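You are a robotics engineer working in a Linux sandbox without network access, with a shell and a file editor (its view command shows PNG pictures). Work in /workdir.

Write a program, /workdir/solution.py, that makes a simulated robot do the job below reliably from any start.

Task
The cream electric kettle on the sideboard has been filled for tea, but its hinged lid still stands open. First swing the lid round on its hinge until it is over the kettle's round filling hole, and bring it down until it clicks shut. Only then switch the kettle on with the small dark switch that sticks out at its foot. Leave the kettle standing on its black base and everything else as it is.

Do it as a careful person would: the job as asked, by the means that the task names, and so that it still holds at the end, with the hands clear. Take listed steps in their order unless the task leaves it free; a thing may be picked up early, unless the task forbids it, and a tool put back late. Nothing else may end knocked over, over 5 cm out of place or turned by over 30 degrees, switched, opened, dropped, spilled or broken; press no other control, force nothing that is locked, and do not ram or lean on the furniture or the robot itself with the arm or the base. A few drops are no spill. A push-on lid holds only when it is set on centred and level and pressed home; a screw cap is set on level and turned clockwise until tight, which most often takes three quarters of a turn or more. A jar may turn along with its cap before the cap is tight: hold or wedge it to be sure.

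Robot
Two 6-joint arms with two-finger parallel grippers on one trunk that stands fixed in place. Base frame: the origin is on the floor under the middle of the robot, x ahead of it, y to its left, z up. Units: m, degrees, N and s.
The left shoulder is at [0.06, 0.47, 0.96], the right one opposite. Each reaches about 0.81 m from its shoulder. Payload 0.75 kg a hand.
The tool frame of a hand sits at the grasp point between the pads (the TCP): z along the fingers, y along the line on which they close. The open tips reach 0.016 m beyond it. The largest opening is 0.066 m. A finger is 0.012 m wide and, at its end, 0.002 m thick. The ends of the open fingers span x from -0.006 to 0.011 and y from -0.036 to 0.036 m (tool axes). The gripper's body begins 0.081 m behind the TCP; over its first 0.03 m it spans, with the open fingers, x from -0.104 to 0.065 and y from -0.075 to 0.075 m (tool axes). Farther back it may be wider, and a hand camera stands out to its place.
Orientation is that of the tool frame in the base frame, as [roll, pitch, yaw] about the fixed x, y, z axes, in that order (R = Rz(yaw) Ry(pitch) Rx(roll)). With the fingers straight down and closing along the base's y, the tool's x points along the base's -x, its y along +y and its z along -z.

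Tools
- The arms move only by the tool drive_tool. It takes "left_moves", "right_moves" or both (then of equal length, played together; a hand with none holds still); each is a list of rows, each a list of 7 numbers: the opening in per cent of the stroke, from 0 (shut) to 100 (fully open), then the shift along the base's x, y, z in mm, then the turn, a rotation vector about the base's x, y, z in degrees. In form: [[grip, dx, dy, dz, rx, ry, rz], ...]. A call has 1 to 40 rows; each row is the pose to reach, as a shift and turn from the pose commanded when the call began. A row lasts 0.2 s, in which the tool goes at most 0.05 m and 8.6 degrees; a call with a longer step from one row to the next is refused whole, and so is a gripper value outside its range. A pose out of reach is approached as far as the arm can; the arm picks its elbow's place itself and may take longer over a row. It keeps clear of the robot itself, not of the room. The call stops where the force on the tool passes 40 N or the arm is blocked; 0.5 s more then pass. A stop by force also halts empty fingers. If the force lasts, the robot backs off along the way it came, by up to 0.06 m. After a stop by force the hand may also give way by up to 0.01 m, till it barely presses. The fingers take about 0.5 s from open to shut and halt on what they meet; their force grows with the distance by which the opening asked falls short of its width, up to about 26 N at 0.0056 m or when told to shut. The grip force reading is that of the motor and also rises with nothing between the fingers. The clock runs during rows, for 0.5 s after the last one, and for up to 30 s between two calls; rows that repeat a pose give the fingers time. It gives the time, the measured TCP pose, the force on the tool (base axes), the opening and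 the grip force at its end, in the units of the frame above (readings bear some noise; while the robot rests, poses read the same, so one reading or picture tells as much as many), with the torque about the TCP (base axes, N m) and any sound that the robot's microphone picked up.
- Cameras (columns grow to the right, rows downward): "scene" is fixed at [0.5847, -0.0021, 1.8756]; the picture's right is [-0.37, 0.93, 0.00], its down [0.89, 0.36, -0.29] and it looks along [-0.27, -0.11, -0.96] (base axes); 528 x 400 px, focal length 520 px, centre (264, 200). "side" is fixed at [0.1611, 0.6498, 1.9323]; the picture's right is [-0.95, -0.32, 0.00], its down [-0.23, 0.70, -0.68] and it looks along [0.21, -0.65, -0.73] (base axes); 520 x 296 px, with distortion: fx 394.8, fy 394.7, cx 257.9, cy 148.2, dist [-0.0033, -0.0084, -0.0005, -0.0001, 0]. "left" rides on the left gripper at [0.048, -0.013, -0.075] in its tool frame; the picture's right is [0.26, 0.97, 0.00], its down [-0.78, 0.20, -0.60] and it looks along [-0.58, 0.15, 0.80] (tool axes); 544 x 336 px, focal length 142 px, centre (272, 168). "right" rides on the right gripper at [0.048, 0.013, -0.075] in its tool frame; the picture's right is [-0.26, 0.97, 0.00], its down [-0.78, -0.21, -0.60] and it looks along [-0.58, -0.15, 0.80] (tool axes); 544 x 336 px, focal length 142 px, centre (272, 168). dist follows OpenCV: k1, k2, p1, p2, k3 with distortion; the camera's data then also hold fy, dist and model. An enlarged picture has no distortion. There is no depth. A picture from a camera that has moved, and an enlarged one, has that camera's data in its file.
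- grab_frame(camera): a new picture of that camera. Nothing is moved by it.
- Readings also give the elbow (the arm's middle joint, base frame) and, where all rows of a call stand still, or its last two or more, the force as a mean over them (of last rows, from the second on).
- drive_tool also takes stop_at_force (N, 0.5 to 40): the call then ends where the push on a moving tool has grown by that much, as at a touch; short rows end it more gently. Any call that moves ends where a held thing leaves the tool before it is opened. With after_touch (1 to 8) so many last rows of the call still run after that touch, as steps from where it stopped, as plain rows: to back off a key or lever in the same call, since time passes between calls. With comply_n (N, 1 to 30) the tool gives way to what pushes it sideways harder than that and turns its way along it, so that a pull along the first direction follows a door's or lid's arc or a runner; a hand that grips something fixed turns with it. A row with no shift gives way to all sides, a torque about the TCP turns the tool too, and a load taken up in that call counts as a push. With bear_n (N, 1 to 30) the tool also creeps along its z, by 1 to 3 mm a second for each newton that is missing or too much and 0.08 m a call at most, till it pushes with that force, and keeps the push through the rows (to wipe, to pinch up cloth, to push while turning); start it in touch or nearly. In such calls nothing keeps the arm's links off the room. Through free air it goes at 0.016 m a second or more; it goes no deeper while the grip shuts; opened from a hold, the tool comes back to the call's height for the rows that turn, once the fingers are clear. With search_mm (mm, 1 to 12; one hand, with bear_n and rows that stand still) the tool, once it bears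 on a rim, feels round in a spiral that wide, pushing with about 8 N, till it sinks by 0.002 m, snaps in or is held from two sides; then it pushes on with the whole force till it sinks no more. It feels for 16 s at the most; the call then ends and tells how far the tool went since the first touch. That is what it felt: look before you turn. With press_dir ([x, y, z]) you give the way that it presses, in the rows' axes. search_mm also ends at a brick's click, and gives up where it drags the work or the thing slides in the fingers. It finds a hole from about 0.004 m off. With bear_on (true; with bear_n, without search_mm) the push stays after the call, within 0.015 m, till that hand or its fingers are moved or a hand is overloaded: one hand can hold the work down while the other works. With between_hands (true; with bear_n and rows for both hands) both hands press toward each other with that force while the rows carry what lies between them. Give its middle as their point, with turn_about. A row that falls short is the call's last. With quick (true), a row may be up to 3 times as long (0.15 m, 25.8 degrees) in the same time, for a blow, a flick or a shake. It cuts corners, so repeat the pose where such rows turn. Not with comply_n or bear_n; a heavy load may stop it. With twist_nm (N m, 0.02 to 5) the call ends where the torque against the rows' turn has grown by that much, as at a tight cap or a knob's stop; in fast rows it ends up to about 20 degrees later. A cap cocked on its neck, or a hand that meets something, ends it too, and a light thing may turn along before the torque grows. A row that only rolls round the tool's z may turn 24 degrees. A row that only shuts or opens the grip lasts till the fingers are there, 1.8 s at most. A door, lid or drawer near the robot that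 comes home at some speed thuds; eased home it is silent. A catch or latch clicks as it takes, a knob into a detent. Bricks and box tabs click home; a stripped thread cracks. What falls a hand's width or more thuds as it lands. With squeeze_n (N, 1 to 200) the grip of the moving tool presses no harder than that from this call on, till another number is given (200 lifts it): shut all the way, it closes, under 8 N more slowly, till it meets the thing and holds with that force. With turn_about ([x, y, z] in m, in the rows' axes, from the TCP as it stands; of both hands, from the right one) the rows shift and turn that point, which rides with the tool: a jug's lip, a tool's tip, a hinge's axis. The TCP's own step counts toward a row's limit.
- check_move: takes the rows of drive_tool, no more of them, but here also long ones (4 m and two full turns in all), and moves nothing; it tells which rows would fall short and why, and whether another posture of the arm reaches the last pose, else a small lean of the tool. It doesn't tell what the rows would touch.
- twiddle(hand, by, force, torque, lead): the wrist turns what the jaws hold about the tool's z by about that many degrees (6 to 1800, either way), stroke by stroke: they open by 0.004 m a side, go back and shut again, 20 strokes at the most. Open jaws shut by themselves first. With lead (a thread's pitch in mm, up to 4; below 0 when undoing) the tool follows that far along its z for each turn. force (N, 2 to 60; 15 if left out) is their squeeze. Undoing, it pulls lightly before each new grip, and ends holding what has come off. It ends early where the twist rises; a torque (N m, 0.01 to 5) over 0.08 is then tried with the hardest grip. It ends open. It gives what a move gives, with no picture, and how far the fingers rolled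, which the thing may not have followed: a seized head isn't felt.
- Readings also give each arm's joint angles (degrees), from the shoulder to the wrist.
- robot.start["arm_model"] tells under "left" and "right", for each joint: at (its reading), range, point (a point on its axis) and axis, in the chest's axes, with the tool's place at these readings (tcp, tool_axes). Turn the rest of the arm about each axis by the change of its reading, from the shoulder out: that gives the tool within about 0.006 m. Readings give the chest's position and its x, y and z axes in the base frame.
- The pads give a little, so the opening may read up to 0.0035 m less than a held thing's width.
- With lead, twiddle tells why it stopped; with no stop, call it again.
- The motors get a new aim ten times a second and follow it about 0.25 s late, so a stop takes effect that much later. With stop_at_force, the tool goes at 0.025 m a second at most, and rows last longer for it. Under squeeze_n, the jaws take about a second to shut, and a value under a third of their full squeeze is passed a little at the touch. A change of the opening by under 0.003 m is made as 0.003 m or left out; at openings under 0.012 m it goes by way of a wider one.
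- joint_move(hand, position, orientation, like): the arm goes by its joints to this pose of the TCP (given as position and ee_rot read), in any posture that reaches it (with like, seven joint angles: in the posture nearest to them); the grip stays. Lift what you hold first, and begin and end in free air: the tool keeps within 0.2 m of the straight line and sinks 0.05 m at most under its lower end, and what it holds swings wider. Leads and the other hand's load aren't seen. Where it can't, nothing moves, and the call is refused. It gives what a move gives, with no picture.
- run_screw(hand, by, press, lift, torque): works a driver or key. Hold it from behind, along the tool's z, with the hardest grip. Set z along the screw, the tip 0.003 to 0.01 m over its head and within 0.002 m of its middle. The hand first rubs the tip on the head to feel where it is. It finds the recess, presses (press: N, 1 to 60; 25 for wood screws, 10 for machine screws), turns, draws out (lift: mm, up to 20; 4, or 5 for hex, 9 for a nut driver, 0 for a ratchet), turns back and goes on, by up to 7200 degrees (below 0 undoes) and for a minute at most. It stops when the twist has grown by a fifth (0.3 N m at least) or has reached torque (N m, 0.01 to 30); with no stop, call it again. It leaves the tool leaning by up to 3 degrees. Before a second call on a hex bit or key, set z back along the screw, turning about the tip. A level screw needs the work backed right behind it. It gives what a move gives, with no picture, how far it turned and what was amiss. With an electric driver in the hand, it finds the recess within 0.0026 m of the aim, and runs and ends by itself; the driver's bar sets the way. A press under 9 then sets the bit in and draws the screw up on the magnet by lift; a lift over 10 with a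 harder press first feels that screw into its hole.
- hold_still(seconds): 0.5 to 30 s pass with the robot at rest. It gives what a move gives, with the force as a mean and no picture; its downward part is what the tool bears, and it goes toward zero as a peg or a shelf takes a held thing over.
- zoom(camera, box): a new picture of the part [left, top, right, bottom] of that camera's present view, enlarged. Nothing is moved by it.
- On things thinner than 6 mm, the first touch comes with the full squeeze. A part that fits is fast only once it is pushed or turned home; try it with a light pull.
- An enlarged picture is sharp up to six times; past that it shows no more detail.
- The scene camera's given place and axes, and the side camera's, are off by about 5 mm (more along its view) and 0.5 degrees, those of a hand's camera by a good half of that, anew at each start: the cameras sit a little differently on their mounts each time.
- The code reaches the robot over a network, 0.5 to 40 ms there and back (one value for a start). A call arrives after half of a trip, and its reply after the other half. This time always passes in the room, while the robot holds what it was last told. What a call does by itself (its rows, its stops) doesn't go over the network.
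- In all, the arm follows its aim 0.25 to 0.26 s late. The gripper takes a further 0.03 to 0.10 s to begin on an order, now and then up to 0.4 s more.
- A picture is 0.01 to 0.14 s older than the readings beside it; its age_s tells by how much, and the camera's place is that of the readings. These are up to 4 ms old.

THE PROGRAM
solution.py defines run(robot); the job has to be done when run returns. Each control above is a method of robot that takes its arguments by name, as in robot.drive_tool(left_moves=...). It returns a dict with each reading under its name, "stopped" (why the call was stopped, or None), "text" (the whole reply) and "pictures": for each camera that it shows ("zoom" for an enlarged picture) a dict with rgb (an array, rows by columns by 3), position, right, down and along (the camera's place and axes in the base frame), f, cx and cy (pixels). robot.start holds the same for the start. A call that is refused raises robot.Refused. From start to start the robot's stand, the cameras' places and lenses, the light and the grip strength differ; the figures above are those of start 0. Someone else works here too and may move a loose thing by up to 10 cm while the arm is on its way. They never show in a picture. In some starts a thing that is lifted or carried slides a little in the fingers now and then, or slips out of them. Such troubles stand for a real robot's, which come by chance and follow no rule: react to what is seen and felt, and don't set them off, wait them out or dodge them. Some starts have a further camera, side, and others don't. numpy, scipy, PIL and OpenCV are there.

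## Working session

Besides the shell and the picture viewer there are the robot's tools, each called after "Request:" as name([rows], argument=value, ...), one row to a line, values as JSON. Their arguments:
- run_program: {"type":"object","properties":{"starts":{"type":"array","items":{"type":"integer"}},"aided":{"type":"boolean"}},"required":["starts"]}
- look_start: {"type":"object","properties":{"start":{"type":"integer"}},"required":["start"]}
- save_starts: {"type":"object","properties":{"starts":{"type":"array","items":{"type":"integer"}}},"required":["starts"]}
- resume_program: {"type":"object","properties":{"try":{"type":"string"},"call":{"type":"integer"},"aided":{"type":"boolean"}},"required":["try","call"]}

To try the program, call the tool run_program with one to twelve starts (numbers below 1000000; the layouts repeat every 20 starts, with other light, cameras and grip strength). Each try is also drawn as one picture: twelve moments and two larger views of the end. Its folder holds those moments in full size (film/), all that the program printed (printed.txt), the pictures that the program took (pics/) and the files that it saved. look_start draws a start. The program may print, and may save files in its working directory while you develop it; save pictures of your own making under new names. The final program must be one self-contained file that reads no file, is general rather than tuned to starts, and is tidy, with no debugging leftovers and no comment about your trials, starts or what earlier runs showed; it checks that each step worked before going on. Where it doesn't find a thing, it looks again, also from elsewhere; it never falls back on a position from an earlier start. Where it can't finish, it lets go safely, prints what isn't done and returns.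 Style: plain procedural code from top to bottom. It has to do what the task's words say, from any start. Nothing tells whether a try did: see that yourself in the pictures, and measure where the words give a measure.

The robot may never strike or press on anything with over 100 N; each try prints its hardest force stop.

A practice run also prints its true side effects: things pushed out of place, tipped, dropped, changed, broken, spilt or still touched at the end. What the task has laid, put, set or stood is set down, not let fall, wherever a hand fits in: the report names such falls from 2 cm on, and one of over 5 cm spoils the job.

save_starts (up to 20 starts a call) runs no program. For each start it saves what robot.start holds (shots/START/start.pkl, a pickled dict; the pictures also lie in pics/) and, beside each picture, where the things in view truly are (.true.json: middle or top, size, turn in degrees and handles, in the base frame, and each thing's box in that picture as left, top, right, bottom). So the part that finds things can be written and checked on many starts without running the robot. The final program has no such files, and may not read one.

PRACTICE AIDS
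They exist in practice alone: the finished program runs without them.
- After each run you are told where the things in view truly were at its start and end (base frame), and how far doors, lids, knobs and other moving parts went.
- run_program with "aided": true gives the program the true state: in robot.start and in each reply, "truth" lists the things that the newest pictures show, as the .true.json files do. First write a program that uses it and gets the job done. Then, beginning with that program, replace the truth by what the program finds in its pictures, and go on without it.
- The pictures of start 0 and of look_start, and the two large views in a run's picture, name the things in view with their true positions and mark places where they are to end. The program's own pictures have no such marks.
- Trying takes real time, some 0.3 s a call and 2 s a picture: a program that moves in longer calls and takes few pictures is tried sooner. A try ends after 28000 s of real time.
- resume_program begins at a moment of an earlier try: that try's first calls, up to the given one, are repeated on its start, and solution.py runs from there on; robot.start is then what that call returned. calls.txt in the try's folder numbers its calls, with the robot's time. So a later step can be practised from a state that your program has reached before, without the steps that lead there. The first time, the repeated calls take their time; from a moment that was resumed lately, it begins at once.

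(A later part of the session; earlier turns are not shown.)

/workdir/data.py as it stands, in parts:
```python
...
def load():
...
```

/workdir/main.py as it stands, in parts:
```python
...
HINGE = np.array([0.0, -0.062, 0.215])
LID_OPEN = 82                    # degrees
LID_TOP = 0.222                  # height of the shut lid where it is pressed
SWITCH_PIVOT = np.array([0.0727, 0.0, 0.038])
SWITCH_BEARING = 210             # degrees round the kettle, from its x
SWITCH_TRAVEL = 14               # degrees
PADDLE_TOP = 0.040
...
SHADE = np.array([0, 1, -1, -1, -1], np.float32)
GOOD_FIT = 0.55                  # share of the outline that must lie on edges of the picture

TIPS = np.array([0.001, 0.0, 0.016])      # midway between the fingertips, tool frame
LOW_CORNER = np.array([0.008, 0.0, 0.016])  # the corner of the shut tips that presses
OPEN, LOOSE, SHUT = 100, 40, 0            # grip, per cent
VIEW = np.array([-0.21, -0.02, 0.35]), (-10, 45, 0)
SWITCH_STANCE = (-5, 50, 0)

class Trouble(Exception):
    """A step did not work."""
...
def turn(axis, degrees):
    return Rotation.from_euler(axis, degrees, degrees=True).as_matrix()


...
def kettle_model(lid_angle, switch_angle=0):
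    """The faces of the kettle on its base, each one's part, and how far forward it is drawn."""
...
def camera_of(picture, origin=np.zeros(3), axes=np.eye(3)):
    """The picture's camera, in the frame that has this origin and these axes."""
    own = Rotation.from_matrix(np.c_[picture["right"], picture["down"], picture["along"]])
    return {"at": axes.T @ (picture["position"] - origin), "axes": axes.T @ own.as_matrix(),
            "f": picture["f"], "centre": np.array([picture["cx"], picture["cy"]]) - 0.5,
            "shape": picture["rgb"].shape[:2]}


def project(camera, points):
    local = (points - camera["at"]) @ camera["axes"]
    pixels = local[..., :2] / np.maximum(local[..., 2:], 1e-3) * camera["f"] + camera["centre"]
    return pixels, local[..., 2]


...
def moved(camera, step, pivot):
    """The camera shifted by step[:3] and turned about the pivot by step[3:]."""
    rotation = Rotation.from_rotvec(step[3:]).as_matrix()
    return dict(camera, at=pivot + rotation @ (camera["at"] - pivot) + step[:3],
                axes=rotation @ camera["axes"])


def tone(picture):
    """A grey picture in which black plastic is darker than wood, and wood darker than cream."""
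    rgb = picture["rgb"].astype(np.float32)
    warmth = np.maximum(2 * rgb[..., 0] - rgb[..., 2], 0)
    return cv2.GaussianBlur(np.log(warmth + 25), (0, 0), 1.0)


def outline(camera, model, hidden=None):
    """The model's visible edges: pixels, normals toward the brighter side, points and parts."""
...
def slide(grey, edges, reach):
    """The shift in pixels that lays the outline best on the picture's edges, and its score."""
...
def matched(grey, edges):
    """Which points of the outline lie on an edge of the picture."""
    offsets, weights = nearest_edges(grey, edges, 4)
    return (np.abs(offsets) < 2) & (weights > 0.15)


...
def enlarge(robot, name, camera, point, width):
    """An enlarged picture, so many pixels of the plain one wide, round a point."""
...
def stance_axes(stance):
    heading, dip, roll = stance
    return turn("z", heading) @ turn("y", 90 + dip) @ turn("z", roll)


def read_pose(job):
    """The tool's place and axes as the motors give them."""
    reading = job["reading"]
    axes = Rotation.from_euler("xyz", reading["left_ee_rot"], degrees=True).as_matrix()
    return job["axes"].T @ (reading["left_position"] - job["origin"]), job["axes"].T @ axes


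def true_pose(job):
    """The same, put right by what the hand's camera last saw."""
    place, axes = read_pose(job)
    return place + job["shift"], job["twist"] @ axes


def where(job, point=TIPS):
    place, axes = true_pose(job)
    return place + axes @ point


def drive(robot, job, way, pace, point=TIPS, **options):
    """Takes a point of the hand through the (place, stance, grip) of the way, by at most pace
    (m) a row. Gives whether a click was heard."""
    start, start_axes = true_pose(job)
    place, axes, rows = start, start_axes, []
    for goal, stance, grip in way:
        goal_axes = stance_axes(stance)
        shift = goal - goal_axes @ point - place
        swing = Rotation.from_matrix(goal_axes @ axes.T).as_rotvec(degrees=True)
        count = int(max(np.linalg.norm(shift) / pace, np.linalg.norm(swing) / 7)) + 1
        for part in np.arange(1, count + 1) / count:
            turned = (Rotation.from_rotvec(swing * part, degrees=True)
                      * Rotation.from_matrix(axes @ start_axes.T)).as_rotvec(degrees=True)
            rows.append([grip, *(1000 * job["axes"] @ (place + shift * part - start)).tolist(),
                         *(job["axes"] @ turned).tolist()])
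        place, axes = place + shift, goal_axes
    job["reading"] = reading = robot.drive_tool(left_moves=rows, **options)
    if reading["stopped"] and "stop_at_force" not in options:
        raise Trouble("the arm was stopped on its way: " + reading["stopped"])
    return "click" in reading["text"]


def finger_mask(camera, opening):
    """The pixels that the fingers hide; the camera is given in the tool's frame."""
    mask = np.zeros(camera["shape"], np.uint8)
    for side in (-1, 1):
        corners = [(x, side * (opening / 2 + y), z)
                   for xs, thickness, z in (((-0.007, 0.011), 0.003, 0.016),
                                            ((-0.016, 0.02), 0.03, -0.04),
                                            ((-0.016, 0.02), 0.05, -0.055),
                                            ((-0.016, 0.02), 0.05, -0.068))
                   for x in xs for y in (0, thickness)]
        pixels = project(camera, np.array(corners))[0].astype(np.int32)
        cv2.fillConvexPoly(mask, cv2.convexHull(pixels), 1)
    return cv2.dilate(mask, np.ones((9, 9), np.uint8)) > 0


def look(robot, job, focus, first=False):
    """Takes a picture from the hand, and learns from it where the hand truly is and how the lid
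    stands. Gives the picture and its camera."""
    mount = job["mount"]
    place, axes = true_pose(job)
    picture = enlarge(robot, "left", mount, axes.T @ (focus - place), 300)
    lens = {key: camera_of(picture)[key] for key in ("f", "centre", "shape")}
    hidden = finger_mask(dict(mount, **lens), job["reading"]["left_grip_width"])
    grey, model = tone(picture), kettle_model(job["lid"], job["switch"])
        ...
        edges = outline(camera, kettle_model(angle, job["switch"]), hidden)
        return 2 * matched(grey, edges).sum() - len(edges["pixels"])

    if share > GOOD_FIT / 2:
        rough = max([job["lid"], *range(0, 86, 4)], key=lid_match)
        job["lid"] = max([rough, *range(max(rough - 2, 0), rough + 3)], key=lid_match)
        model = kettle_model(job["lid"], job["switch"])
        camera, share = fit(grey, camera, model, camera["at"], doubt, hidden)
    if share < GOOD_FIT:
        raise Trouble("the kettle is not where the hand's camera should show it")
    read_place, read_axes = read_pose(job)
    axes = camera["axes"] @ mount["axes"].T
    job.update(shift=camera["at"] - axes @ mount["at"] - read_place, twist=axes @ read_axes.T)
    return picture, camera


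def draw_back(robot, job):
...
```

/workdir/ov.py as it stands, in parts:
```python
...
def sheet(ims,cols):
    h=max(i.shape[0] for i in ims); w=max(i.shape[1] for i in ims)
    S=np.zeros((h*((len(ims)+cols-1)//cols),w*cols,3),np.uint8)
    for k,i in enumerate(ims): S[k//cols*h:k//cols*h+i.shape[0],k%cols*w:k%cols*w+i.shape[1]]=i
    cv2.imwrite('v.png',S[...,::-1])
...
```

```bash
cd /workdir && cat > replay.py <<'EOF'
# replay.py <glob> <n> <sigma scale> [wide]
import sys,glob,pickle,time,numpy as np,cv2,main as m,ov
from scipy.spatial.transform import Rotation as R
from multiprocessing import Pool
cv2.setNumThreads(1)
WIDE='wide' in sys.argv
def one(L,job,lid=None):
    pic=L['wide'] if WIDE else L['pic']
    m.enlarge=lambda *a: pic
    S={}
    job=dict(job); job['mount']=dict(job['mount'],axes=R.from_matrix(job['mount']['axes']).as_matrix()); job['twist']=R.from_matrix(job['twist']).as_matrix()
    try:
        _,cam=m.look(None,job,L['focus'],L['first'])
        hidden=m.finger_mask(dict(job['mount'],**{k:cam[k] for k in('f','centre','shape')}),job['reading']['left_grip_width'])
        e=m.outline(cam,m.kettle_model(job['lid'],job['switch']),hidden)
        return float(m.matched(m.tone(pic),e).mean()),m.where(job),job['lid'],job
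    except m.Trouble: return 0,np.zeros(3)+9,job['lid'],job
def work(d):
    rng=np.random.default_rng(0); out=[]
    log=pickle.load(open(d+'/log.pkl','rb')); i=-1; true=None
    for k,L in log:
        if k=='drive':
            t=[t for t in L.get('truth',[]) if t['name']=='kettle lid']; true=t[0]['now'] if t else None; continue
        i+=1
        t0=time.time(); res=[one(L,L['job'])]; dt=time.time()-t0
        base=res[0][3]
        for _ in range(int(sys.argv[2])):
            j=dict(base,lid=L['job']['lid']); sc=float(sys.argv[3])*(3 if L['first'] else 1)
            j['shift']=j['shift']+rng.normal(size=3)*0.004*sc; j['twist']=R.from_rotvec(rng.normal(size=3)*1.2*sc,degrees=True).as_matrix()@j['twist']
            res.append(one(L,j))
        best=max(res,key=lambda r:r[0])
        out.append('%s:%d %s %.1fs tips %s true %s share %s dev %s lid %s'%(d[5:],i,'F' if L['first'] else ' ',dt,np.round(best[1]*1000).astype(int),true,' '.join('%.2f'%r[0] for r in res),' '.join('%.0f'%min(99,np.linalg.norm(r[1]-best[1])*1000) for r in res),' '.join(str(r[2]) for r in res)))
    return '\n'.join(out)
if __name__=='__main__':
    with Pool(2) as p:
        for o in p.imap(work,sorted(glob.glob('runs/'+sys.argv[1]))): print(o,flush=True)
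EOF
OMP_NUM_THREADS=1 OPENBLAS_NUM_THREADS=1 python3 replay.py '008_*' 4 1
```

```text
008_start1:0 F 0.6s tips [-217   -1  335] true 82.0 share 0.95 0.95 0.95 0.95 0.95 dev 0 0 0 0 0 lid 82 82 82 82 82
008_start1:1   0.6s tips [-93 -43 294] true 82.0 share 0.89 0.89 0.89 0.89 0.89 dev 0 0 0 0 0 lid 83 83 83 83 83
008_start1:2   0.6s tips [-34   4 260] true 27.8 share 0.75 0.75 0.75 0.75 0.75 dev 0 0 0 0 0 lid 30 30 30 30 30
008_start1:3   0.6s tips [-227  -22  356] true -0.0 share 0.96 0.96 0.96 0.96 0.96 dev 2 3 2 0 1 lid 0 1 0 0 0
008_start1:4   0.5s tips [-181  -59  157] true -0.0 share 0.95 0.97 0.97 0.98 0.96 dev 3 1 1 0 2 lid 0 0 0 0 0
008_start1:5   0.6s tips [-97 -53  94] true -0.0 share 0.92 0.92 0.91 0.91 0.92 dev 0 0 1 1 0 lid 0 0 0 0 0
008_start1:6 F 0.6s tips [-211   -8  349] true -0.0 share 0.96 0.96 0.96 0.96 0.96 dev 0 0 0 0 0 lid 0 0 0 0 0
008_start1:7   0.5s tips [-181  -44  169] true -0.0 share 0.74 0.73 0.97 0.83 0.96 dev 13 16 0 9 1 lid 0 0 0 0 0
008_start1:8   0.6s tips [9000 9000 9000] true -0.0 share 0.00 0.00 0.00 0.00 0.00 dev 0 0 0 0 0 lid 0 0 0 0 0
008_start1:9 F 0.6s tips [-213   -7  347] true -0.0 share 0.96 0.96 0.96 0.00 0.96 dev 0 0 0 99 0 lid 0 0 0 22 0
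008_start1:10   0.6s tips [-181  -44  169] true -0.0 share 0.72 0.69 0.78 0.76 0.93 dev 12 16 9 9 0 lid 1 1 1 1 1
008_start1:11   0.6s tips [-100  -55   82] true -0.0 share 0.00 0.00 0.00 0.00 0.87 dev 99 99 99 99 0 lid 1 1 1 1 1
008_start10:0 F 0.5s tips [-199  -12  334] true 82.0 share 0.94 0.94 0.94 0.94 0.94 dev 0 0 0 0 0 lid 82 82 82 82 82
008_start10:1   0.5s tips [-95 -44 287] true 82.0 share 0.89 0.89 0.89 0.89 0.89 dev 0 0 0 0 0 lid 82 82 82 82 82
008_start10:2   0.5s tips [-31   1 263] true 30.5 share 0.68 0.70 0.70 0.74 0.70 dev 6 6 6 0 6 lid 30 30 30 30 30
008_start10:3   0.5s tips [-218  -24  367] true -0.0 share 0.97 0.96 0.97 0.96 0.97 dev 0 1 1 1 0 lid 0 0 0 0 0
008_start10:4   0.5s tips [-173  -59  162] true -0.0 share 0.97 0.97 0.97 0.97 0.96 dev 2 1 1 0 2 lid 0 0 0 0 0
008_start10:5   0.5s tips [-94 -53  96] true -0.0 share 0.92 0.93 0.93 0.93 0.95 dev 0 0 1 0 0 lid 0 0 0 0 0
008_start10:6   0.5s tips [-88 -58  82] true -0.0 share 0.84 0.84 0.85 0.85 0.85 dev 0 0 0 0 0 lid 0 0 0 0 0
008_start10:7   0.5s tips [-167  -72  163] true -0.0 share 0.97 0.97 0.96 0.96 0.97 dev 0 1 3 1 1 lid 0 0 0 0 0
008_start11:0 F 0.6s tips [-218  -19  338] true 82.0 share 0.92 0.92 0.92 0.92 0.92 dev 1 1 1 1 0 lid 82 82 82 82 83
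008_start11:1   0.6s tips [-109  -44  279] true 82.0 share 0.86 0.86 0.86 0.86 0.86 dev 0 0 0 0 0 lid 82 82 82 82 82
008_start11:2   0.6s tips [-30  -1 258] true 29.3 share 0.67 0.72 0.58 0.74 0.71 dev 4 4 6 0 4 lid 30 30 30 32 30
008_start11:3   0.6s tips [-211  -18  375] true -0.0 share 0.95 0.95 0.96 0.96 0.96 dev 1 2 0 1 1 lid 0 0 0 0 0
008_start11:4   0.5s tips [-179  -61  159] true -0.0 share 0.98 0.98 0.98 0.98 0.98 dev 1 0 1 0 2 lid 0 0 0 0 0
008_start11:5   0.6s tips [-97 -52  94] true -0.0 share 0.90 0.92 0.91 0.91 0.92 dev 0 0 0 0 0 lid 0 0 0 0 0
008_start11:6   0.6s tips [-91 -58  79] true -0.0 share 0.83 0.83 0.84 0.84 0.84 dev 0 0 0 0 0 lid 0 0 0 0 0
008_start11:7   0.5s tips [-167  -69  162] true -0.0 share 0.96 0.96 0.97 0.96 0.96 dev 1 2 0 1 1 lid 0 0 0 0 0
008_start13:0 F 0.6s tips [-229  -22  329] true 82.0 share 0.92 0.91 0.91 0.91 0.92 dev 0 0 0 0 0 lid 82 82 82 82 82
008_start13:1   0.7s tips [-104  -49  291] true 82.0 share 0.86 0.87 0.87 0.87 0.86 dev 1 0 0 0 0 lid 83 83 83 83 83
008_start13:2   0.7s tips [-42   5 259] true 27.7 share 0.76 0.76 0.75 0.75 0.76 dev 0 0 0 0 0 lid 30 30 30 30 30
008_start13:3   0.6s tips [-220  -13  357] true -0.0 share 0.95 0.95 0.95 0.95 0.95 dev 1 1 1 1 0 lid 0 0 0 0 0
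008_start13:4   0.6s tips [-176  -63  164] true -0.0 share 0.97 0.97 0.97 0.97 0.97 dev 0 1 1 2 0 lid 0 0 0 0 0
008_start13:5   0.5s tips [-97 -53  94] true -0.0 share 0.93 0.93 0.93 0.93 0.93 dev 0 0 0 0 0 lid 0 0 0 0 0
008_start13:6 F 0.6s tips [-223  -26  340] true -0.0 share 0.94 0.94 0.94 0.94 0.94 dev 0 0 0 0 0 lid 0 0 0 0 0
008_start13:7   0.6s tips [-221  -24  328] true -0.0 share 0.91 0.91 0.95 0.95 0.95 dev 10 10 1 2 0 lid 0 0 0 0 0
008_start13:8 F 0.6s tips [-225  -16  338] true -0.0 share 0.95 0.95 0.95 0.95 0.95 dev 0 0 0 0 2 lid 0 0 0 0 1
008_start14:0 F 0.7s tips [-218  -26  343] true 82.0 share 0.92 0.92 0.92 0.92 0.92 dev 0 0 0 0 0 lid 82 82 82 82 82
008_start14:1   0.7s tips [-98 -46 286] true 82.0 share 0.87 0.87 0.87 0.87 0.87 dev 0 0 0 0 0 lid 83 83 83 83 83
008_start14:2   0.6s tips [-28   5 255] true 26.6 share 0.76 0.77 0.76 0.68 0.76 dev 3 0 3 4 3 lid 29 28 29 30 29
008_start14:3   0.6s tips [-216  -24  369] true -0.0 share 0.97 0.97 0.96 0.97 0.96 dev 0 1 1 1 0 lid 0 0 0 0 0
008_start14:4   0.5s tips [-178  -62  159] true -0.0 share 0.99 0.99 0.99 0.99 0.99 dev 0 1 1 2 0 lid 0 0 0 0 0
008_start14:5   0.5s tips [-92 -52  98] true -0.0 share 0.92 0.92 0.92 0.92 0.93 dev 0 0 0 0 0 lid 0 0 0 0 0
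008_start14:6   0.6s tips [-90 -59  77] true -0.0 share 0.86 0.86 0.86 0.85 0.86 dev 0 0 0 0 0 lid 0 0 0 0 0
008_start14:7   0.6s tips [-169  -70  164] true -0.0 share 0.98 0.97 0.98 0.98 0.98 dev 0 2 1 0 0 lid 0 0 0 0 0
008_start5:0 F 0.6s tips [-208    3  321] true 82.0 share 0.94 0.94 0.94 0.94 0.94 dev 0 0 0 0 0 lid 82 82 82 82 82
008_start5:1   0.6s tips [-100  -41  298] true 82.0 share 0.85 0.86 0.86 0.86 0.86 dev 4 0 0 0 1 lid 82 82 82 82 82
008_start5:2   0.6s tips [-43   6 260] true 24.8 share 0.70 0.69 0.69 0.61 0.70 dev 0 0 0 5 0 lid 28 28 28 30 28
008_start5:3   0.6s tips [-236  -20  350] true -0.0 share 0.88 0.92 0.93 0.95 0.94 dev 12 5 3 0 1 lid 2 0 2 1 1
008_start5:4   0.6s tips [-185  -59  156] true -0.0 share 0.83 0.96 0.87 0.99 0.80 dev 11 3 6 0 12 lid 0 0 0 0 0
008_start5:5   0.6s tips [-99 -52  88] true -0.0 share 0.90 0.92 0.92 0.91 0.92 dev 0 0 0 1 0 lid 0 0 0 0 0
008_start5:6   0.6s tips [-98 -58  76] true -0.0 share 0.88 0.88 0.89 0.88 0.88 dev 0 0 0 0 0 lid 0 0 0 0 0
008_start5:7   0.6s tips [-170  -70  168] true -0.0 share 0.96 0.96 0.97 0.97 0.97 dev 2 2 1 1 0 lid 0 0 0 0 0
008_start6:0 F 0.7s tips [-220  -17  328] true 82.0 share 0.94 0.94 0.94 0.94 0.94 dev 0 0 0 0 0 lid 82 82 82 82 82
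008_start6:1 F 0.7s tips [-220  -24  334] true 82.0 share 0.92 0.92 0.92 0.92 0.92 dev 0 0 0 0 0 lid 82 82 82 82 82
008_start6:2   0.7s tips [-109  -42  277] true 82.0 share 0.86 0.86 0.87 0.86 0.87 dev 0 0 0 0 0 lid 83 83 83 83 83
008_start6:3   0.7s tips [-29   7 257] true 26.2 share 0.77 0.74 0.77 0.64 0.62 dev 0 3 0 5 6 lid 28 29 28 30 27
008_start6:4   0.6s tips [-216  -28  368] true -0.0 share 0.95 0.95 0.95 0.95 0.95 dev 1 0 0 1 1 lid 0 0 0 0 0
008_start6:5   0.6s tips [-178  -59  161] true -0.0 share 0.98 0.98 0.97 0.98 0.98 dev 0 0 1 0 0 lid 0 0 0 0 0
008_start6:6   0.6s tips [-94 -50  96] true -0.0 share 0.92 0.91 0.91 0.92 0.92 dev 0 0 0 0 0 lid 0 0 0 0 0
008_start6:7   0.6s tips [-93 -57  80] true -0.0 share 0.85 0.86 0.86 0.86 0.88 dev 2 1 2 2 0 lid 0 0 0 0 0
008_start6:8   0.6s tips [-167  -75  162] true -0.0 share 0.96 0.96 0.96 0.96 0.96 dev 1 0 0 1 1 lid 0 0 0 0 0
008_start9:0 F 0.7s tips [-218   -9  316] true 82.0 share 0.95 0.95 0.95 0.95 0.95 dev 0 0 0 0 0 lid 82 82 82 82 82
008_start9:1   0.6s tips [-91 -31 286] true 82.0 share 0.79 0.83 0.86 0.86 0.84 dev 3 4 0 0 4 lid 81 80 82 82 80
008_start9:2   0.6s tips [-26  10 256] true 24.0 share 0.58 0.66 0.58 0.57 0.67 dev 2 0 2 4 0 lid 27 23 24 28 23
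008_start9:3   0.6s tips [-216  -19  352] true -0.0 share 0.95 0.94 0.94 0.95 0.95 dev 1 2 2 0 1 lid 0 1 1 0 0
008_start9:4   0.6s tips [-172  -59  155] true -0.0 share 0.97 0.98 0.98 0.98 0.97 dev 1 0 0 0 1 lid 0 0 0 0 0
008_start9:5   0.6s tips [-95 -46  89] true -0.0 share 0.91 0.91 0.90 0.91 0.91 dev 0 0 0 0 0 lid 0 0 0 0 0
008_start9:6 F 0.5s tips [-214  -15  340] true -0.0 share 0.95 0.95 0.95 0.95 0.95 dev 0 0 0 0 0 lid 0 0 0 0 0
008_start9:7   0.6s tips [-208  -19  340] true -0.0 share 0.95 0.95 0.96 0.96 0.96 dev 2 3 0 1 1 lid 0 0 0 0 0
008_start9:8   0.5s tips [-178  -52  172] true -0.0 share 0.97 0.98 0.98 0.98 0.98 dev 2 0 0 0 0 lid 0 0 0 0 0
008_start9:9   0.5s tips [-91 -49  91] true -0.0 share 0.88 0.88 0.88 0.88 0.88 dev 0 0 0 0 0 lid 0 0 0 0 0
008_start9:10 F 0.6s tips [-214  -14  338] true -0.0 share 0.96 0.96 0.96 0.96 0.96 dev 2 0 0 0 0 lid 1 0 0 0 0
```

```bash
cd /workdir && cat > led.py <<'EOF'
import pickle,glob,sys,main as m,numpy as np,ov,cv2
ims=[]
for d in sorted(glob.glob('runs/'+sys.argv[1])):
    Ls=[x for k,x in pickle.load(open(d+'/log.pkl','rb')) if k=='look']
    o=[]
    for L in Ls:
        if L['focus'][2]!=0.05 or L['cam']['at'][2]<0.16 or L['share']<0.7: continue
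        cam=L['cam']; (u,v),depth=m.project(cam,m.turn('z',210)@[0.108,0,0.032])
        r,c=np.indices(cam['shape']); near=np.hypot(c-u,r-v)<0.014*cam['f']/depth
        red,g,blue=L['pic']['rgb'][near].astype(int).T
        o.append((L['switch'],int(np.count_nonzero((blue>110)&(blue>1.25*red))),int(np.sort(blue)[-8]),int(np.sort(blue-red)[-8]),int(np.median(blue)),int(np.median(blue-red))))
        u,v=int(u),int(v); ims.append(cv2.resize(L['pic']['rgb'][max(v-30,0):v+30,u-30:u+30],None,fx=2,fy=2))
    print(d,o)
ov.sheet(ims,10)
EOF
python3 led.py '00[678]_*'
```

```text
runs/006_start0 [(0, 0, 42, -6, 25, -10), (14, 4, 235, 38, 43, 3)]
runs/007_start0 [(0, 0, 35, -5, 21, -9), (14, 6, 232, 38, 43, 4)]
runs/007_start19 [(0, 0, 51, -6, 33, -11), (14, 22, 255, 53, 55, 5)]
runs/007_start2 [(0, 0, 72, -5, 40, -9), (14, 80, 255, 65, 64, 10)]
runs/007_start5 [(0, 0, 47, -6, 30, -11), (14, 21, 255, 45, 47, 4)]
runs/008_start1 [(0, 0, 48, -1, 30, -4)]
runs/008_start10 [(0, 0, 51, -7, 30, -13), (14, 5, 247, 44, 47, 3)]
runs/008_start11 [(0, 0, 59, -6, 38, -14), (14, 21, 255, 54, 61, 4)]
runs/008_start13 [(0, 0, 44, -6, 29, -12)]
runs/008_start14 [(0, 0, 50, -6, 33, -11), (14, 17, 255, 52, 57, 6)]
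runs/008_start5 [(0, 0, 46, -6, 31, -12), (14, 18, 255, 47, 53, 3)]
runs/008_start6 [(0, 0, 48, -6, 29, -11), (14, 15, 255, 50, 57, 5)]
runs/008_start9 [(0, 0, 45, -4, 27, -10)]
```

View /workdir/v.png

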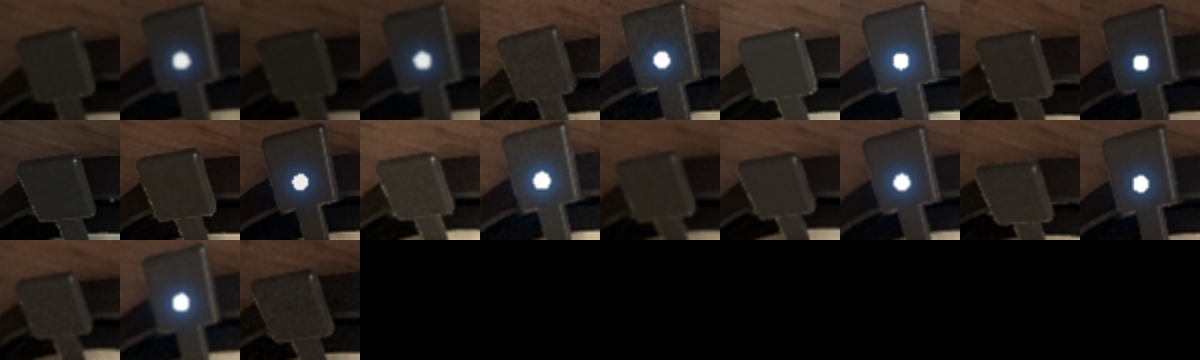

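```bash
cd /workdir && cp main.py main_v1.py && python3 - <<'EOF'
s=open('main.py').read()
a=s.index('def drive(robot'); b=s.index('def finger_mask')
s=s[:a]+'''def drive(robot, job, goal, stance, grip, pace, point=TIPS, **options):
    """Takes a point of the hand straight to the goal, by about pace (m) a row. Gives whether a
    click was heard."""
    place, axes = true_pose(job)
    shift = goal - stance_axes(stance) @ point - place
    swing = Rotation.from_matrix(stance_axes(stance) @ axes.T).as_rotvec(degrees=True)
    count = min(int(max(np.linalg.norm(shift) / pace, np.linalg.norm(swing) / 7)) + 1, 40)
    whole = np.r_[1000 * job["axes"] @ shift, job["axes"] @ swing]
    rows = [[grip, *(whole * (k + 1) / count).tolist()] for k in range(count)]
    job["reading"] = reading = robot.drive_tool(left_moves=rows, **options)
    if reading["stopped"] and "stop_at_force" not in options:
        raise Trouble("the arm was stopped on its way: " + reading["stopped"])
    return "click" in reading["text"]


'''+s[b:]
a=s.index('def look(robot')
s=s[:a]+'''def look(robot, job, focus):
    """Takes a picture from the hand, and learns from it where the hand truly is and how the lid
    stands. Gives the picture and its camera."""
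    mount = job["mount"]
    place, axes = true_pose(job)
    picture = enlarge(robot, "left", mount, axes.T @ (focus - place), 300)
    lens = {key: camera_of(picture)[key] for key in ("f", "centre", "shape")}
    hidden = finger_mask(dict(mount, **lens), job["reading"]["left_grip_width"])
    grey, model = tone(picture), kettle_model(job["lid"], job["switch"])
    doubt = [0.015] * 3 + [0.06] * 3

    expected = dict(lens, at=place + axes @ mount["at"], axes=axes @ mount["axes"])
    guesses = [expected]
    for nearer in (-0.08, 0, 0.08):
        guess = dict(expected, at=expected["at"] + nearer * (focus - expected["at"]))
        (across, down), _ = slide(grey, outline(guess, model, hidden), 70)
        swing = guess["axes"] @ [down, -across, 0] / guess["f"]
        guesses.append(moved(guess, np.r_[0, 0, 0, swing], guess["at"]))
    camera, _ = max((fit(grey, guess, model, guess["at"], doubt, hidden) for guess in guesses),
                    key=lambda result: result[1])

    def lid_match(angle):
        edges = outline(camera, kettle_model(angle, job["switch"]), hidden)
        return 2 * matched(grey, edges).sum() - len(edges["pixels"])

    rough = max([job["lid"], *range(0, 86, 4)], key=lid_match)
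    lid = max([rough, *range(max(rough - 2, 0), rough + 3)], key=lid_match)
    camera, share = fit(grey, camera, kettle_model(lid, job["switch"]), camera["at"], doubt, hidden)

    read_place, read_axes = read_pose(job)
    axes = camera["axes"] @ mount["axes"].T
    shift = camera["at"] - axes @ mount["at"] - read_place
    if share < GOOD_FIT or np.linalg.norm(shift) > 0.06:
        raise Trouble("the kettle is not where the hand's camera should show it")
    job.update(shift=shift, twist=axes @ read_axes.T, lid=lid)
    return picture, camera


def draw_back(robot, job):
    """Draws the hand straight back from whatever it touches, and a little up."""
    shift = job["axes"] @ (-70 * true_pose(job)[1][:, 2] + [0, 0, 15])
    grip = float(np.clip(job["reading"]["left_grip_width"] / 0.00066, 0, 100))
    rows = [[grip, *(shift * (k + 1) / 8).tolist(), 0, 0, 0] for k in range(8)]
    job["reading"] = robot.drive_tool(left_moves=rows)


def survey(robot, job):
    """Looks from before the kettle, where the hand's camera shows all of it."""
    if true_pose(job)[1][2, 0] > 0.15:
        drive(robot, job, *HALF_ROLLED, OPEN, 0.02)
    drive(robot, job, *VIEW, OPEN, 0.025)
    look(robot, job, [0, 0, 0.15])


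# ---------------------------------------------------------------- the steps

def take_bearings(robot, job):
    """Finds the kettle, if need be with the hand's camera aimed at the sideboard."""
    if not find_kettle(robot, job):
        job.update(origin=np.zeros(3), axes=np.eye(3), shift=np.zeros(3), twist=np.eye(3))
        drive(robot, job, np.array([0.28, 0.3, 1.2]), (-25, 55, 0), OPEN, 0.03)
        if not find_kettle(robot, job):
            raise Trouble("no camera shows the kettle")
    survey(robot, job)


def at_lid(angle, x=-0.033, out=0.078):
    """The hand astride the lid's near edge, so far out from the hinge, with its camera on top:
    that way up the wrist can roll with the lid all the way down."""
    return HINGE + turn("x", angle) @ [x, out, 0], (-15, 15, 90 + angle)


def lower_lid(robot, job):
    """Swings the lid over the hole with its edge loosely between the fingers: one pushes it over,
    the other bears it down to just above the rim and slides out. Gives whether it clicked."""
    start = job["lid"]
    drive(robot, job, *HALF_ROLLED, OPEN, 0.03)
    drive(robot, job, *at_lid(start, x=-0.16), OPEN, 0.03)
    drive(robot, job, *at_lid(start, x=-0.1), OPEN, 0.015)
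    look(robot, job, [0, -0.02, 0.2])
    drive(robot, job, *at_lid(start), OPEN, 0.01)
    if np.linalg.norm(where(job) - at_lid(start)[0]) > 0.018:
        raise Trouble("the fingers did not get astride the lid")

    # The soft arm sinks as it turns back, so the swing begins farther out on the lid.
    drive(robot, job, *at_lid(start - 8, out=0.09), 70, 0.004)
    for angle in range(start - 16, 25, -12):
        drive(robot, job, *at_lid(angle), LOOSE, 0.005)
    stance = at_lid(15)[1]
    clicks = [drive(robot, job, np.array(goal), stance, LOOSE, 0.003)
              for goal in ([-0.058, 0.018, 0.24], [-0.085, 0.023, 0.24])]
    job["lid"] = 0
    return any(clicks)


def press_down(robot, job, spot, stance, travel, force):
    """Presses on a spot from just above it till it clicks or is firm, and lifts off again.
    Gives whether it clicked."""
    for _ in range(3):
        clicked = drive(robot, job, spot - [0, 0, travel + 0.015], stance, SHUT, 0.004, LOW_CORNER,
                        stop_at_force=force)
        if clicked or where(job, LOW_CORNER)[2] < spot[2] - travel + 0.006:
            break
    drive(robot, job, where(job) + [0, 0, 0.05], stance, SHUT, 0.012)
    return clicked


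def press_lid(robot, job, force):
    """Presses the lid home beside its knob."""
    spot, stance = np.array([-0.03, 0.015, LID_TOP]), (-20, 45, 0)
    drive(robot, job, spot + [-0.06, 0, 0.09], stance, SHUT, 0.02, LOW_CORNER)
    drive(robot, job, spot + [0, 0, 0.05], stance, SHUT, 0.01, LOW_CORNER)
    press_down(robot, job, spot, stance, 0.0, force)


def shut_lid(robot, job):
    """Lowers the lid, and presses it home unless it was both heard and seen to shut."""
    if job["lid"] > 40:
        job["latched"] = lower_lid(robot, job)
        survey(robot, job)
    for force in (10, 15):
        if job["lid"] > 40 or (job["latched"] and job["lid"] <= LID_SHUT):
            break
        press_lid(robot, job, force)
        job["latched"] = True
        survey(robot, job)
    if job["lid"] > LID_SHUT:
        job["latched"] = False
        raise Trouble("the lid is not down")


def light_is_on(picture, camera):
    """Whether the paddle shows its light: a bright spot with a blue glow."""
    (u, v), depth = project(camera, turn("z", SWITCH_BEARING) @ [0.108, 0, 0.032])
    rows, columns = np.indices(camera["shape"])
    near = np.hypot(columns - u, rows - v) < 0.014 * camera["f"] / depth
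    red, _, blue = picture["rgb"][near].astype(int).T
    return (np.count_nonzero(blue > np.median(blue) + 80) >= 8
            and np.count_nonzero(blue - red > np.median(blue - red) + 15) >= 8)


def switch_on(robot, job):
    """Presses the paddle down with the shut fingertips, looking again on the way down to it,
    till its light is on."""
    foot = [-0.06, -0.03, 0.05]
    presses = [(0.113, 9), (0.109, 12), (0.117, 15)]
    while True:
        drive(robot, job, np.array([-0.17, -0.065, 0.16]), SWITCH_STANCE, SHUT, 0.02)
        if light_is_on(*look(robot, job, foot)):
            return
        if not presses:
            raise Trouble("the switch's light is not on")
        radius, force = presses.pop(0)
        spot = turn("z", SWITCH_BEARING) @ [radius, 0, PADDLE_TOP]
        job["switch"] = 0
        for height in (0.06, 0.03):
            drive(robot, job, spot + [0, 0, height], SWITCH_STANCE, SHUT, 0.01, LOW_CORNER)
            look(robot, job, foot)
        if press_down(robot, job, spot, SWITCH_STANCE, 0.01, force):
            job["switch"] = SWITCH_TRAVEL


def run(robot):
    job = {"reading": robot.start, "origin": np.zeros(3), "axes": np.eye(3), "shift": np.zeros(3),
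           "twist": np.eye(3), "lid": LID_OPEN, "switch": 0, "latched": False}
    job["mount"] = camera_of(robot.start["pictures"]["left"], *read_pose(job))
    to_do = "shut the lid, switch the kettle on"
    for _ in range(4):
        try:
            take_bearings(robot, job)
            shut_lid(robot, job)
            to_do = "switch the kettle on"
            switch_on(robot, job)
            to_do = "see that the lid is still shut"
            survey(robot, job)
            if job["lid"] <= LID_SHUT:
                print("The lid is shut and the kettle is on.")
                return
        except (Trouble, robot.Refused) as trouble:
            print("Drawing back:", trouble)
            draw_back(robot, job)
    print("Not done:", to_do)
'''
s=s.replace('''LID_OPEN = 82                    # degrees
''','''LID_OPEN = 82                    # degrees
LID_SHUT = 2                     # degrees, the most that a shut lid may seem to stand open
''')
s=s.replace('''SWITCH_STANCE = (-5''','''HALF_ROLLED = np.array([-0.18, -0.02, 0.31]), (-15, 22, 88)
SWITCH_STANCE = (-5''')
s=s.replace('GOOD_FIT = 0.55 ','GOOD_FIT = 0.65 ')
open('main.py','w').write(s)
EOF
cat > dbg.py <<'EOF'


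# ======== development wrapper
import pickle as _pk, time as _tm
_LOG=[]; _drive=drive; _look=look; _run=run; _find=find_kettle; _fit=fit; _S={}
def _f(v,k=1000): return '['+' '.join('%.0f'%(x*k) for x in v)+']'
def fit(grey,camera,model,pivot,doubt,hidden=None):
    c,s=_fit(grey,camera,model,pivot,doubt,hidden); _S.update(share=s,model=model,hidden=hidden,cam=c,grey=grey); return c,s
def drive(robot,job,goal,stance,grip,pace,point=TIPS,**o):
    try:
        return _drive(robot,job,goal,stance,grip,pace,point,**o)
    finally:
        r=job['reading']; t={t['name']:t for t in r.get('truth',[])}
        ex=[l[:70] for l in r['text'].split('\n') if not l.startswith(('left','right','chest','time'))]
        print('%5.1f go'%r['time'],_f(goal),'err',_f(where(job,point)-goal),'F',_f(r['left_force'],1),[(v['now'],v['centre']) for k,v in t.items() if k in('kettle lid',)],*ex)
        _LOG.append(('drive',{k:v for k,v in r.items() if k!='pictures'}))
def look(robot,job,focus):
    _e=globals()['enlarge']
    def e(*a): _S['pic']=_e(*a); _S['job']=dict(job,reading={k:v for k,v in job['reading'].items() if k!='pictures'}); return _S['pic']
    globals()['enlarge']=e
    try:
        return _look(robot,job,focus)
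    finally:
        globals()['enlarge']=_e
        print('      look %.2f'%_S['share'],'lid',job['lid'],'shift',_f(job['shift']),'twist',_f(Rotation.from_matrix(job['twist']).as_rotvec(degrees=True),1),'tips',_f(where(job)))
        _LOG.append(('look',dict(pic=_S['pic'],job=_S['job'],focus=focus,first=not _S['job']['shift'].any(),cam=_S['cam'],hidden=_S['hidden'],lid=job['lid'],switch=job['switch'],share=_S['share'])))
def find_kettle(robot,job):
    t=_tm.process_time(); ok=_find(robot,job)
    print('find',ok,'%.2f'%_S.get('share',0),_f(job['origin']),'yaw %.1f'%np.degrees(np.arctan2(job['axes'][1,0],job['axes'][0,0])),job['lid'],'%.1fs'%(_tm.process_time()-t)); return ok
def run(robot):
    import io,contextlib
    buf=io.StringIO()
    try:
        with contextlib.redirect_stdout(buf): _run(robot)
    finally:
        _pk.dump(_LOG,open('log.pkl','wb')); open('trace.txt','w').write(buf.getvalue())
        print('\n'.join(l for l in buf.getvalue().split('\n') if l[:1].isalpha() and not l.startswith('find')))
EOF
sed -i "s/m.look(None,job,L\['focus'\],L\['first'\])/m.look(None,job,L['focus'])/; s/^        i+=1$/        i+=1\n        if L['focus'][0]==-0.03: continue/" replay.py
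OMP_NUM_THREADS=1 OPENBLAS_NUM_THREADS=1 python3 replay.py '008_*' 4 1.5 > /tmp/r.txt; awk '{print}' /tmp/r.txt | cut -c5-
```

```text
start1:0 F 0.8s tips [-217   -1  335] true 82.0 share 0.95 0.95 0.95 0.95 0.95 dev 2 0 0 0 0 lid 83 82 82 82 82
start1:1   0.8s tips [-93 -43 294] true 82.0 share 0.89 0.89 0.89 0.89 0.89 dev 0 0 0 0 0 lid 83 83 83 83 83
start1:3   0.7s tips [-227  -22  356] true -0.0 share 0.96 0.96 0.96 0.96 0.96 dev 0 0 0 0 0 lid 0 0 0 0 0
start1:4   0.7s tips [-181  -58  158] true -0.0 share 0.97 0.97 0.97 0.97 0.97 dev 0 0 0 0 0 lid 0 0 0 0 0
start1:5   0.7s tips [-97 -54  94] true -0.0 share 0.91 0.91 0.90 0.91 0.91 dev 0 0 0 0 0 lid 0 0 0 0 0
start1:6 F 0.8s tips [-211   -8  349] true -0.0 share 0.96 0.97 0.96 0.97 0.96 dev 0 0 1 0 1 lid 0 0 0 0 0
start1:7   0.8s tips [-182  -44  168] true -0.0 share 0.97 0.97 0.97 0.97 0.97 dev 0 0 0 0 0 lid 0 0 0 0 0
start1:8   0.8s tips [-100  -55   83] true -0.0 share 0.87 0.87 0.87 0.87 0.87 dev 0 0 0 0 0 lid 0 0 0 0 0
start1:9 F 0.8s tips [-213   -7  347] true -0.0 share 0.96 0.96 0.96 0.96 0.96 dev 0 0 1 0 0 lid 0 0 0 0 0
start1:10   0.7s tips [-183  -45  165] true -0.0 share 0.97 0.97 0.97 0.97 0.97 dev 1 0 0 0 0 lid 1 1 1 1 1
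start1:11   0.8s tips [-100  -55   82] true -0.0 share 0.88 0.88 0.88 0.87 0.87 dev 0 0 0 0 0 lid 1 1 1 1 1
start10:0 F 0.8s tips [-199  -12  334] true 82.0 share 0.94 0.94 0.94 0.94 0.94 dev 0 0 0 0 0 lid 82 82 82 82 82
start10:1   0.8s tips [-95 -44 287] true 82.0 share 0.89 0.89 0.89 0.89 0.89 dev 0 0 0 0 0 lid 82 82 82 82 82
start10:3   0.8s tips [-218  -24  367] true -0.0 share 0.97 0.97 0.97 0.97 0.97 dev 0 0 0 0 0 lid 0 0 0 0 0
start10:4   0.7s tips [-172  -59  163] true -0.0 share 0.97 0.97 0.97 0.97 0.97 dev 0 0 0 0 0 lid 0 0 0 0 0
start10:5   0.8s tips [-93 -53  96] true -0.0 share 0.93 0.93 0.93 0.93 0.92 dev 0 0 0 0 0 lid 0 0 0 0 0
start10:6   0.7s tips [-88 -58  82] true -0.0 share 0.84 0.85 0.85 0.84 0.85 dev 0 0 0 0 0 lid 0 0 0 0 0
start10:7   0.8s tips [-168  -72  163] true -0.0 share 0.97 0.96 0.97 0.97 0.97 dev 0 0 0 0 0 lid 0 0 0 0 0
start11:0 F 0.9s tips [-218  -19  338] true 82.0 share 0.92 0.92 0.92 0.92 0.92 dev 1 1 1 1 0 lid 82 82 82 82 83
start11:1   0.8s tips [-108  -44  279] true 82.0 share 0.86 0.86 0.86 0.86 0.86 dev 0 0 0 0 0 lid 82 82 82 82 82
start11:3   0.9s tips [-210  -19  375] true -0.0 share 0.96 0.96 0.96 0.96 0.96 dev 0 0 0 0 0 lid 0 0 0 0 0
start11:4   0.8s tips [-179  -60  160] true -0.0 share 0.98 0.98 0.98 0.98 0.98 dev 0 0 0 0 0 lid 0 0 0 0 0
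start11:5   0.8s tips [-97 -52  94] true -0.0 share 0.91 0.91 0.90 0.91 0.91 dev 0 0 0 0 0 lid 0 0 0 0 0
start11:6   0.8s tips [-91 -59  79] true -0.0 share 0.84 0.84 0.84 0.84 0.84 dev 0 0 0 0 0 lid 0 0 0 0 0
start11:7   0.7s tips [-167  -68  162] true -0.0 share 0.96 0.96 0.96 0.96 0.96 dev 0 0 0 0 0 lid 0 0 0 0 0
start13:0 F 0.8s tips [-229  -22  329] true 82.0 share 0.92 0.91 0.91 0.92 0.91 dev 0 0 0 0 0 lid 82 82 82 82 82
start13:1   0.9s tips [-104  -49  291] true 82.0 share 0.87 0.87 0.87 0.87 0.87 dev 0 0 0 0 0 lid 83 83 83 83 83
start13:3   0.9s tips [-220  -13  357] true -0.0 share 0.95 0.95 0.95 0.95 0.95 dev 0 0 0 0 0 lid 0 0 0 0 0
start13:4   0.8s tips [-177  -63  163] true -0.0 share 0.96 0.96 0.96 0.96 0.96 dev 0 0 0 0 0 lid 0 0 0 0 0
start13:5   0.8s tips [-97 -53  93] true -0.0 share 0.93 0.93 0.93 0.93 0.93 dev 0 0 0 0 0 lid 0 0 0 0 0
start13:6 F 0.8s tips [-223  -26  340] true -0.0 share 0.94 0.94 0.94 0.94 0.00 dev 0 0 1 0 99 lid 0 0 0 0 0
start13:7   0.7s tips [-222  -25  328] true -0.0 share 0.95 0.95 0.95 0.95 0.95 dev 0 1 0 1 0 lid 0 1 0 0 0
start13:8 F 0.8s tips [-225  -16  338] true -0.0 share 0.95 0.95 0.95 0.95 0.95 dev 0 1 0 1 0 lid 0 0 0 1 0
start14:0 F 0.9s tips [-218  -26  343] true 82.0 share 0.92 0.92 0.92 0.92 0.92 dev 0 0 0 0 0 lid 82 82 82 82 82
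start14:1   0.8s tips [-98 -46 286] true 82.0 share 0.87 0.87 0.87 0.87 0.87 dev 0 0 0 0 0 lid 83 83 83 83 83
start14:3   0.8s tips [-216  -24  369] true -0.0 share 0.96 0.97 0.97 0.96 0.97 dev 0 0 0 0 0 lid 0 0 0 0 0
start14:4   0.8s tips [-179  -61  158] true -0.0 share 0.99 0.99 0.99 0.99 0.99 dev 0 0 0 0 0 lid 0 0 0 0 0
start14:5   0.7s tips [-92 -52  98] true -0.0 share 0.92 0.91 0.92 0.92 0.92 dev 0 0 0 0 0 lid 0 0 0 0 0
start14:6   0.8s tips [-90 -59  77] true -0.0 share 0.86 0.86 0.86 0.85 0.85 dev 0 0 0 0 0 lid 0 0 0 0 0
start14:7   0.8s tips [-169  -70  165] true -0.0 share 0.98 0.98 0.98 0.98 0.98 dev 0 0 0 0 0 lid 0 0 0 0 0
start5:0 F 0.8s tips [-208    3  321] true 82.0 share 0.94 0.94 0.94 0.93 0.94 dev 0 0 0 0 0 lid 82 82 82 82 82
start5:1   0.8s tips [-100  -41  298] true 82.0 share 0.86 0.86 0.86 0.86 0.86 dev 0 0 0 0 1 lid 82 82 82 82 82
start5:3   0.8s tips [-240  -19  347] true -0.0 share 0.96 0.96 0.96 0.96 0.96 dev 0 0 0 0 0 lid 0 0 0 0 0
start5:4   0.8s tips [-186  -60  154] true -0.0 share 0.99 0.99 0.99 0.99 0.99 dev 1 1 0 0 1 lid 0 0 0 0 0
start5:5   0.8s tips [-98 -53  88] true -0.0 share 0.91 0.91 0.91 0.91 0.91 dev 0 0 0 0 0 lid 0 0 0 0 0
start5:6   0.7s tips [-98 -58  76] true -0.0 share 0.88 0.89 0.88 0.89 0.89 dev 0 0 0 0 0 lid 0 0 0 0 0
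start5:7   0.7s tips [-170  -70  168] true -0.0 share 0.97 0.97 0.97 0.97 0.97 dev 0 0 0 0 0 lid 0 0 0 0 0
start6:0 F 0.8s tips [-220  -16  328] true 82.0 share 0.94 0.94 0.94 0.94 0.94 dev 0 0 0 0 0 lid 82 82 82 82 82
start6:1 F 0.8s tips [-220  -24  334] true 82.0 share 0.92 0.92 0.92 0.92 0.92 dev 0 0 0 0 0 lid 82 82 82 82 82
start6:2   0.9s tips [-109  -42  277] true 82.0 share 0.86 0.87 0.87 0.87 0.87 dev 0 0 0 0 0 lid 83 83 83 83 83
start6:4   0.7s tips [-216  -28  368] true -0.0 share 0.95 0.94 0.95 0.95 0.95 dev 0 2 0 0 0 lid 0 1 0 0 0
start6:5   0.7s tips [-178  -59  161] true -0.0 share 0.98 0.98 0.98 0.97 0.98 dev 1 0 0 1 0 lid 0 0 0 0 0
start6:6   0.8s tips [-94 -50  96] true -0.0 share 0.92 0.92 0.92 0.92 0.93 dev 0 0 0 0 0 lid 0 0 0 0 0
start6:7   0.8s tips [-92 -57  80] true -0.0 share 0.89 0.89 0.86 0.89 0.87 dev 0 0 1 0 0 lid 0 0 0 0 0
start6:8   0.7s tips [-166  -74  162] true -0.0 share 0.96 0.96 0.96 0.96 0.96 dev 1 1 0 1 1 lid 0 0 0 0 0
start9:0 F 0.8s tips [-218  -10  316] true 82.0 share 0.95 0.95 0.95 0.95 0.95 dev 1 1 1 1 0 lid 82 82 82 82 83
start9:1   0.8s tips [-91 -31 286] true 82.0 share 0.86 0.83 0.83 0.83 0.83 dev 0 4 4 4 4 lid 82 80 80 80 80
start9:3   0.8s tips [-216  -19  353] true -0.0 share 0.94 0.95 0.95 0.95 0.94 dev 2 0 0 0 2 lid 1 0 0 0 1
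start9:4   0.7s tips [-172  -59  155] true -0.0 share 0.98 0.98 0.98 0.98 0.98 dev 0 0 0 0 0 lid 0 0 0 0 0
start9:5   0.8s tips [-95 -46  89] true -0.0 share 0.91 0.91 0.90 0.90 0.91 dev 0 0 0 0 0 lid 0 0 0 0 0
start9:6 F 0.7s tips [-215  -15  340] true -0.0 share 0.95 0.95 0.96 0.95 0.96 dev 1 1 0 1 0 lid 0 0 0 0 0
start9:7   0.7s tips [-208  -19  341] true -0.0 share 0.96 0.96 0.96 0.96 0.96 dev 0 0 0 0 0 lid 0 0 0 0 0
start9:8   0.7s tips [-178  -51  172] true -0.0 share 0.98 0.98 0.98 0.98 0.98 dev 0 0 0 0 0 lid 0 0 0 0 0
start9:9   0.6s tips [-91 -49  91] true -0.0 share 0.88 0.88 0.88 0.88 0.88 dev 0 0 0 0 0 lid 0 0 0 0 0
start9:10 F 0.8s tips [-214  -12  338] true -0.0 share 0.95 0.00 0.96 0.00 0.96 dev 3 99 0 99 4 lid 1 0 0 0 0
```

```bash
cd /workdir && python3 - <<'EOF'
s=open('main.py').read()
a=s.index('    expected = dict(lens'); b=s.index('    def lid_match')
s=s[:a]+'''    expected = dict(lens, at=place + axes @ mount["at"], axes=axes @ mount["axes"])
    sight, slid = focus - expected["at"], []
    for nearer in (-0.08, 0, 0.08):
        for roll in (-0.1, 0, 0.1):
            step = np.r_[nearer * sight, roll * sight / np.linalg.norm(sight)]
            guess = moved(expected, step, expected["at"])
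            (across, down), score = slide(grey, outline(guess, model, hidden), 90)
            swing = guess["axes"] @ [down, -across, 0] / guess["f"]
            slid.append((score, moved(guess, np.r_[0, 0, 0, swing], guess["at"])))
    guesses = [expected] + [guess for _, guess in sorted(slid, key=lambda pair: -pair[0])[:3]]
    camera, _ = max((fit(grey, guess, model, guess["at"], doubt, hidden) for guess in guesses),
                    key=lambda result: result[1])

'''+s[b:]
s=s.replace('''
    read_place, read_axes = read_pose(job)
    axes = camera["axes"] @ mount["axes"].T
    shift = camera["at"] - axes @ mount["at"] - read_place
    if share < GOOD_FIT or np.linalg.norm(shift) > 0.06:
        raise Trouble("the kettle is not where the hand's camera should show it")
    job.update(shift=shift, twist=axes @ read_axes.T, lid=lid)
''','''    if share < GOOD_FIT:
        raise Trouble("the kettle is not where the hand's camera should show it")

    read_place, read_axes = read_pose(job)
    axes = camera["axes"] @ mount["axes"].T
    job.update(shift=camera["at"] - axes @ mount["at"] - read_place, twist=axes @ read_axes.T,
               lid=lid)
''')
open('main.py','w').write(s)
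EOF
cat main.py dbg.py > solution.py
OMP_NUM_THREADS=1 OPENBLAS_NUM_THREADS=1 python3 replay.py '008_*' 4 1.8 > /tmp/r.txt; grep -c . /tmp/r.txt; grep -E '0\.00|0\.[67]' /tmp/r.txt | cut -c5-; head -3 /tmp/r.txt
```

```text
65
start9:10 F 0.9s tips [-214  -14  338] true -0.0 share 0.95 0.00 0.96 0.89 0.96 dev 2 99 0 3 4 lid 1 0 0 5 0
008_start1:0 F 0.9s tips [-217   -1  335] true 82.0 share 0.95 0.95 0.95 0.95 0.95 dev 0 0 0 0 0 lid 82 82 82 82 82
008_start1:1   0.9s tips [-93 -43 294] true 82.0 share 0.89 0.89 0.89 0.89 0.89 dev 0 0 0 0 0 lid 83 83 83 83 83
008_start1:3   1.0s tips [-227  -22  356] true -0.0 share 0.96 0.96 0.96 0.96 0.96 dev 0 0 0 0 0 lid 0 0 0 0 0
```

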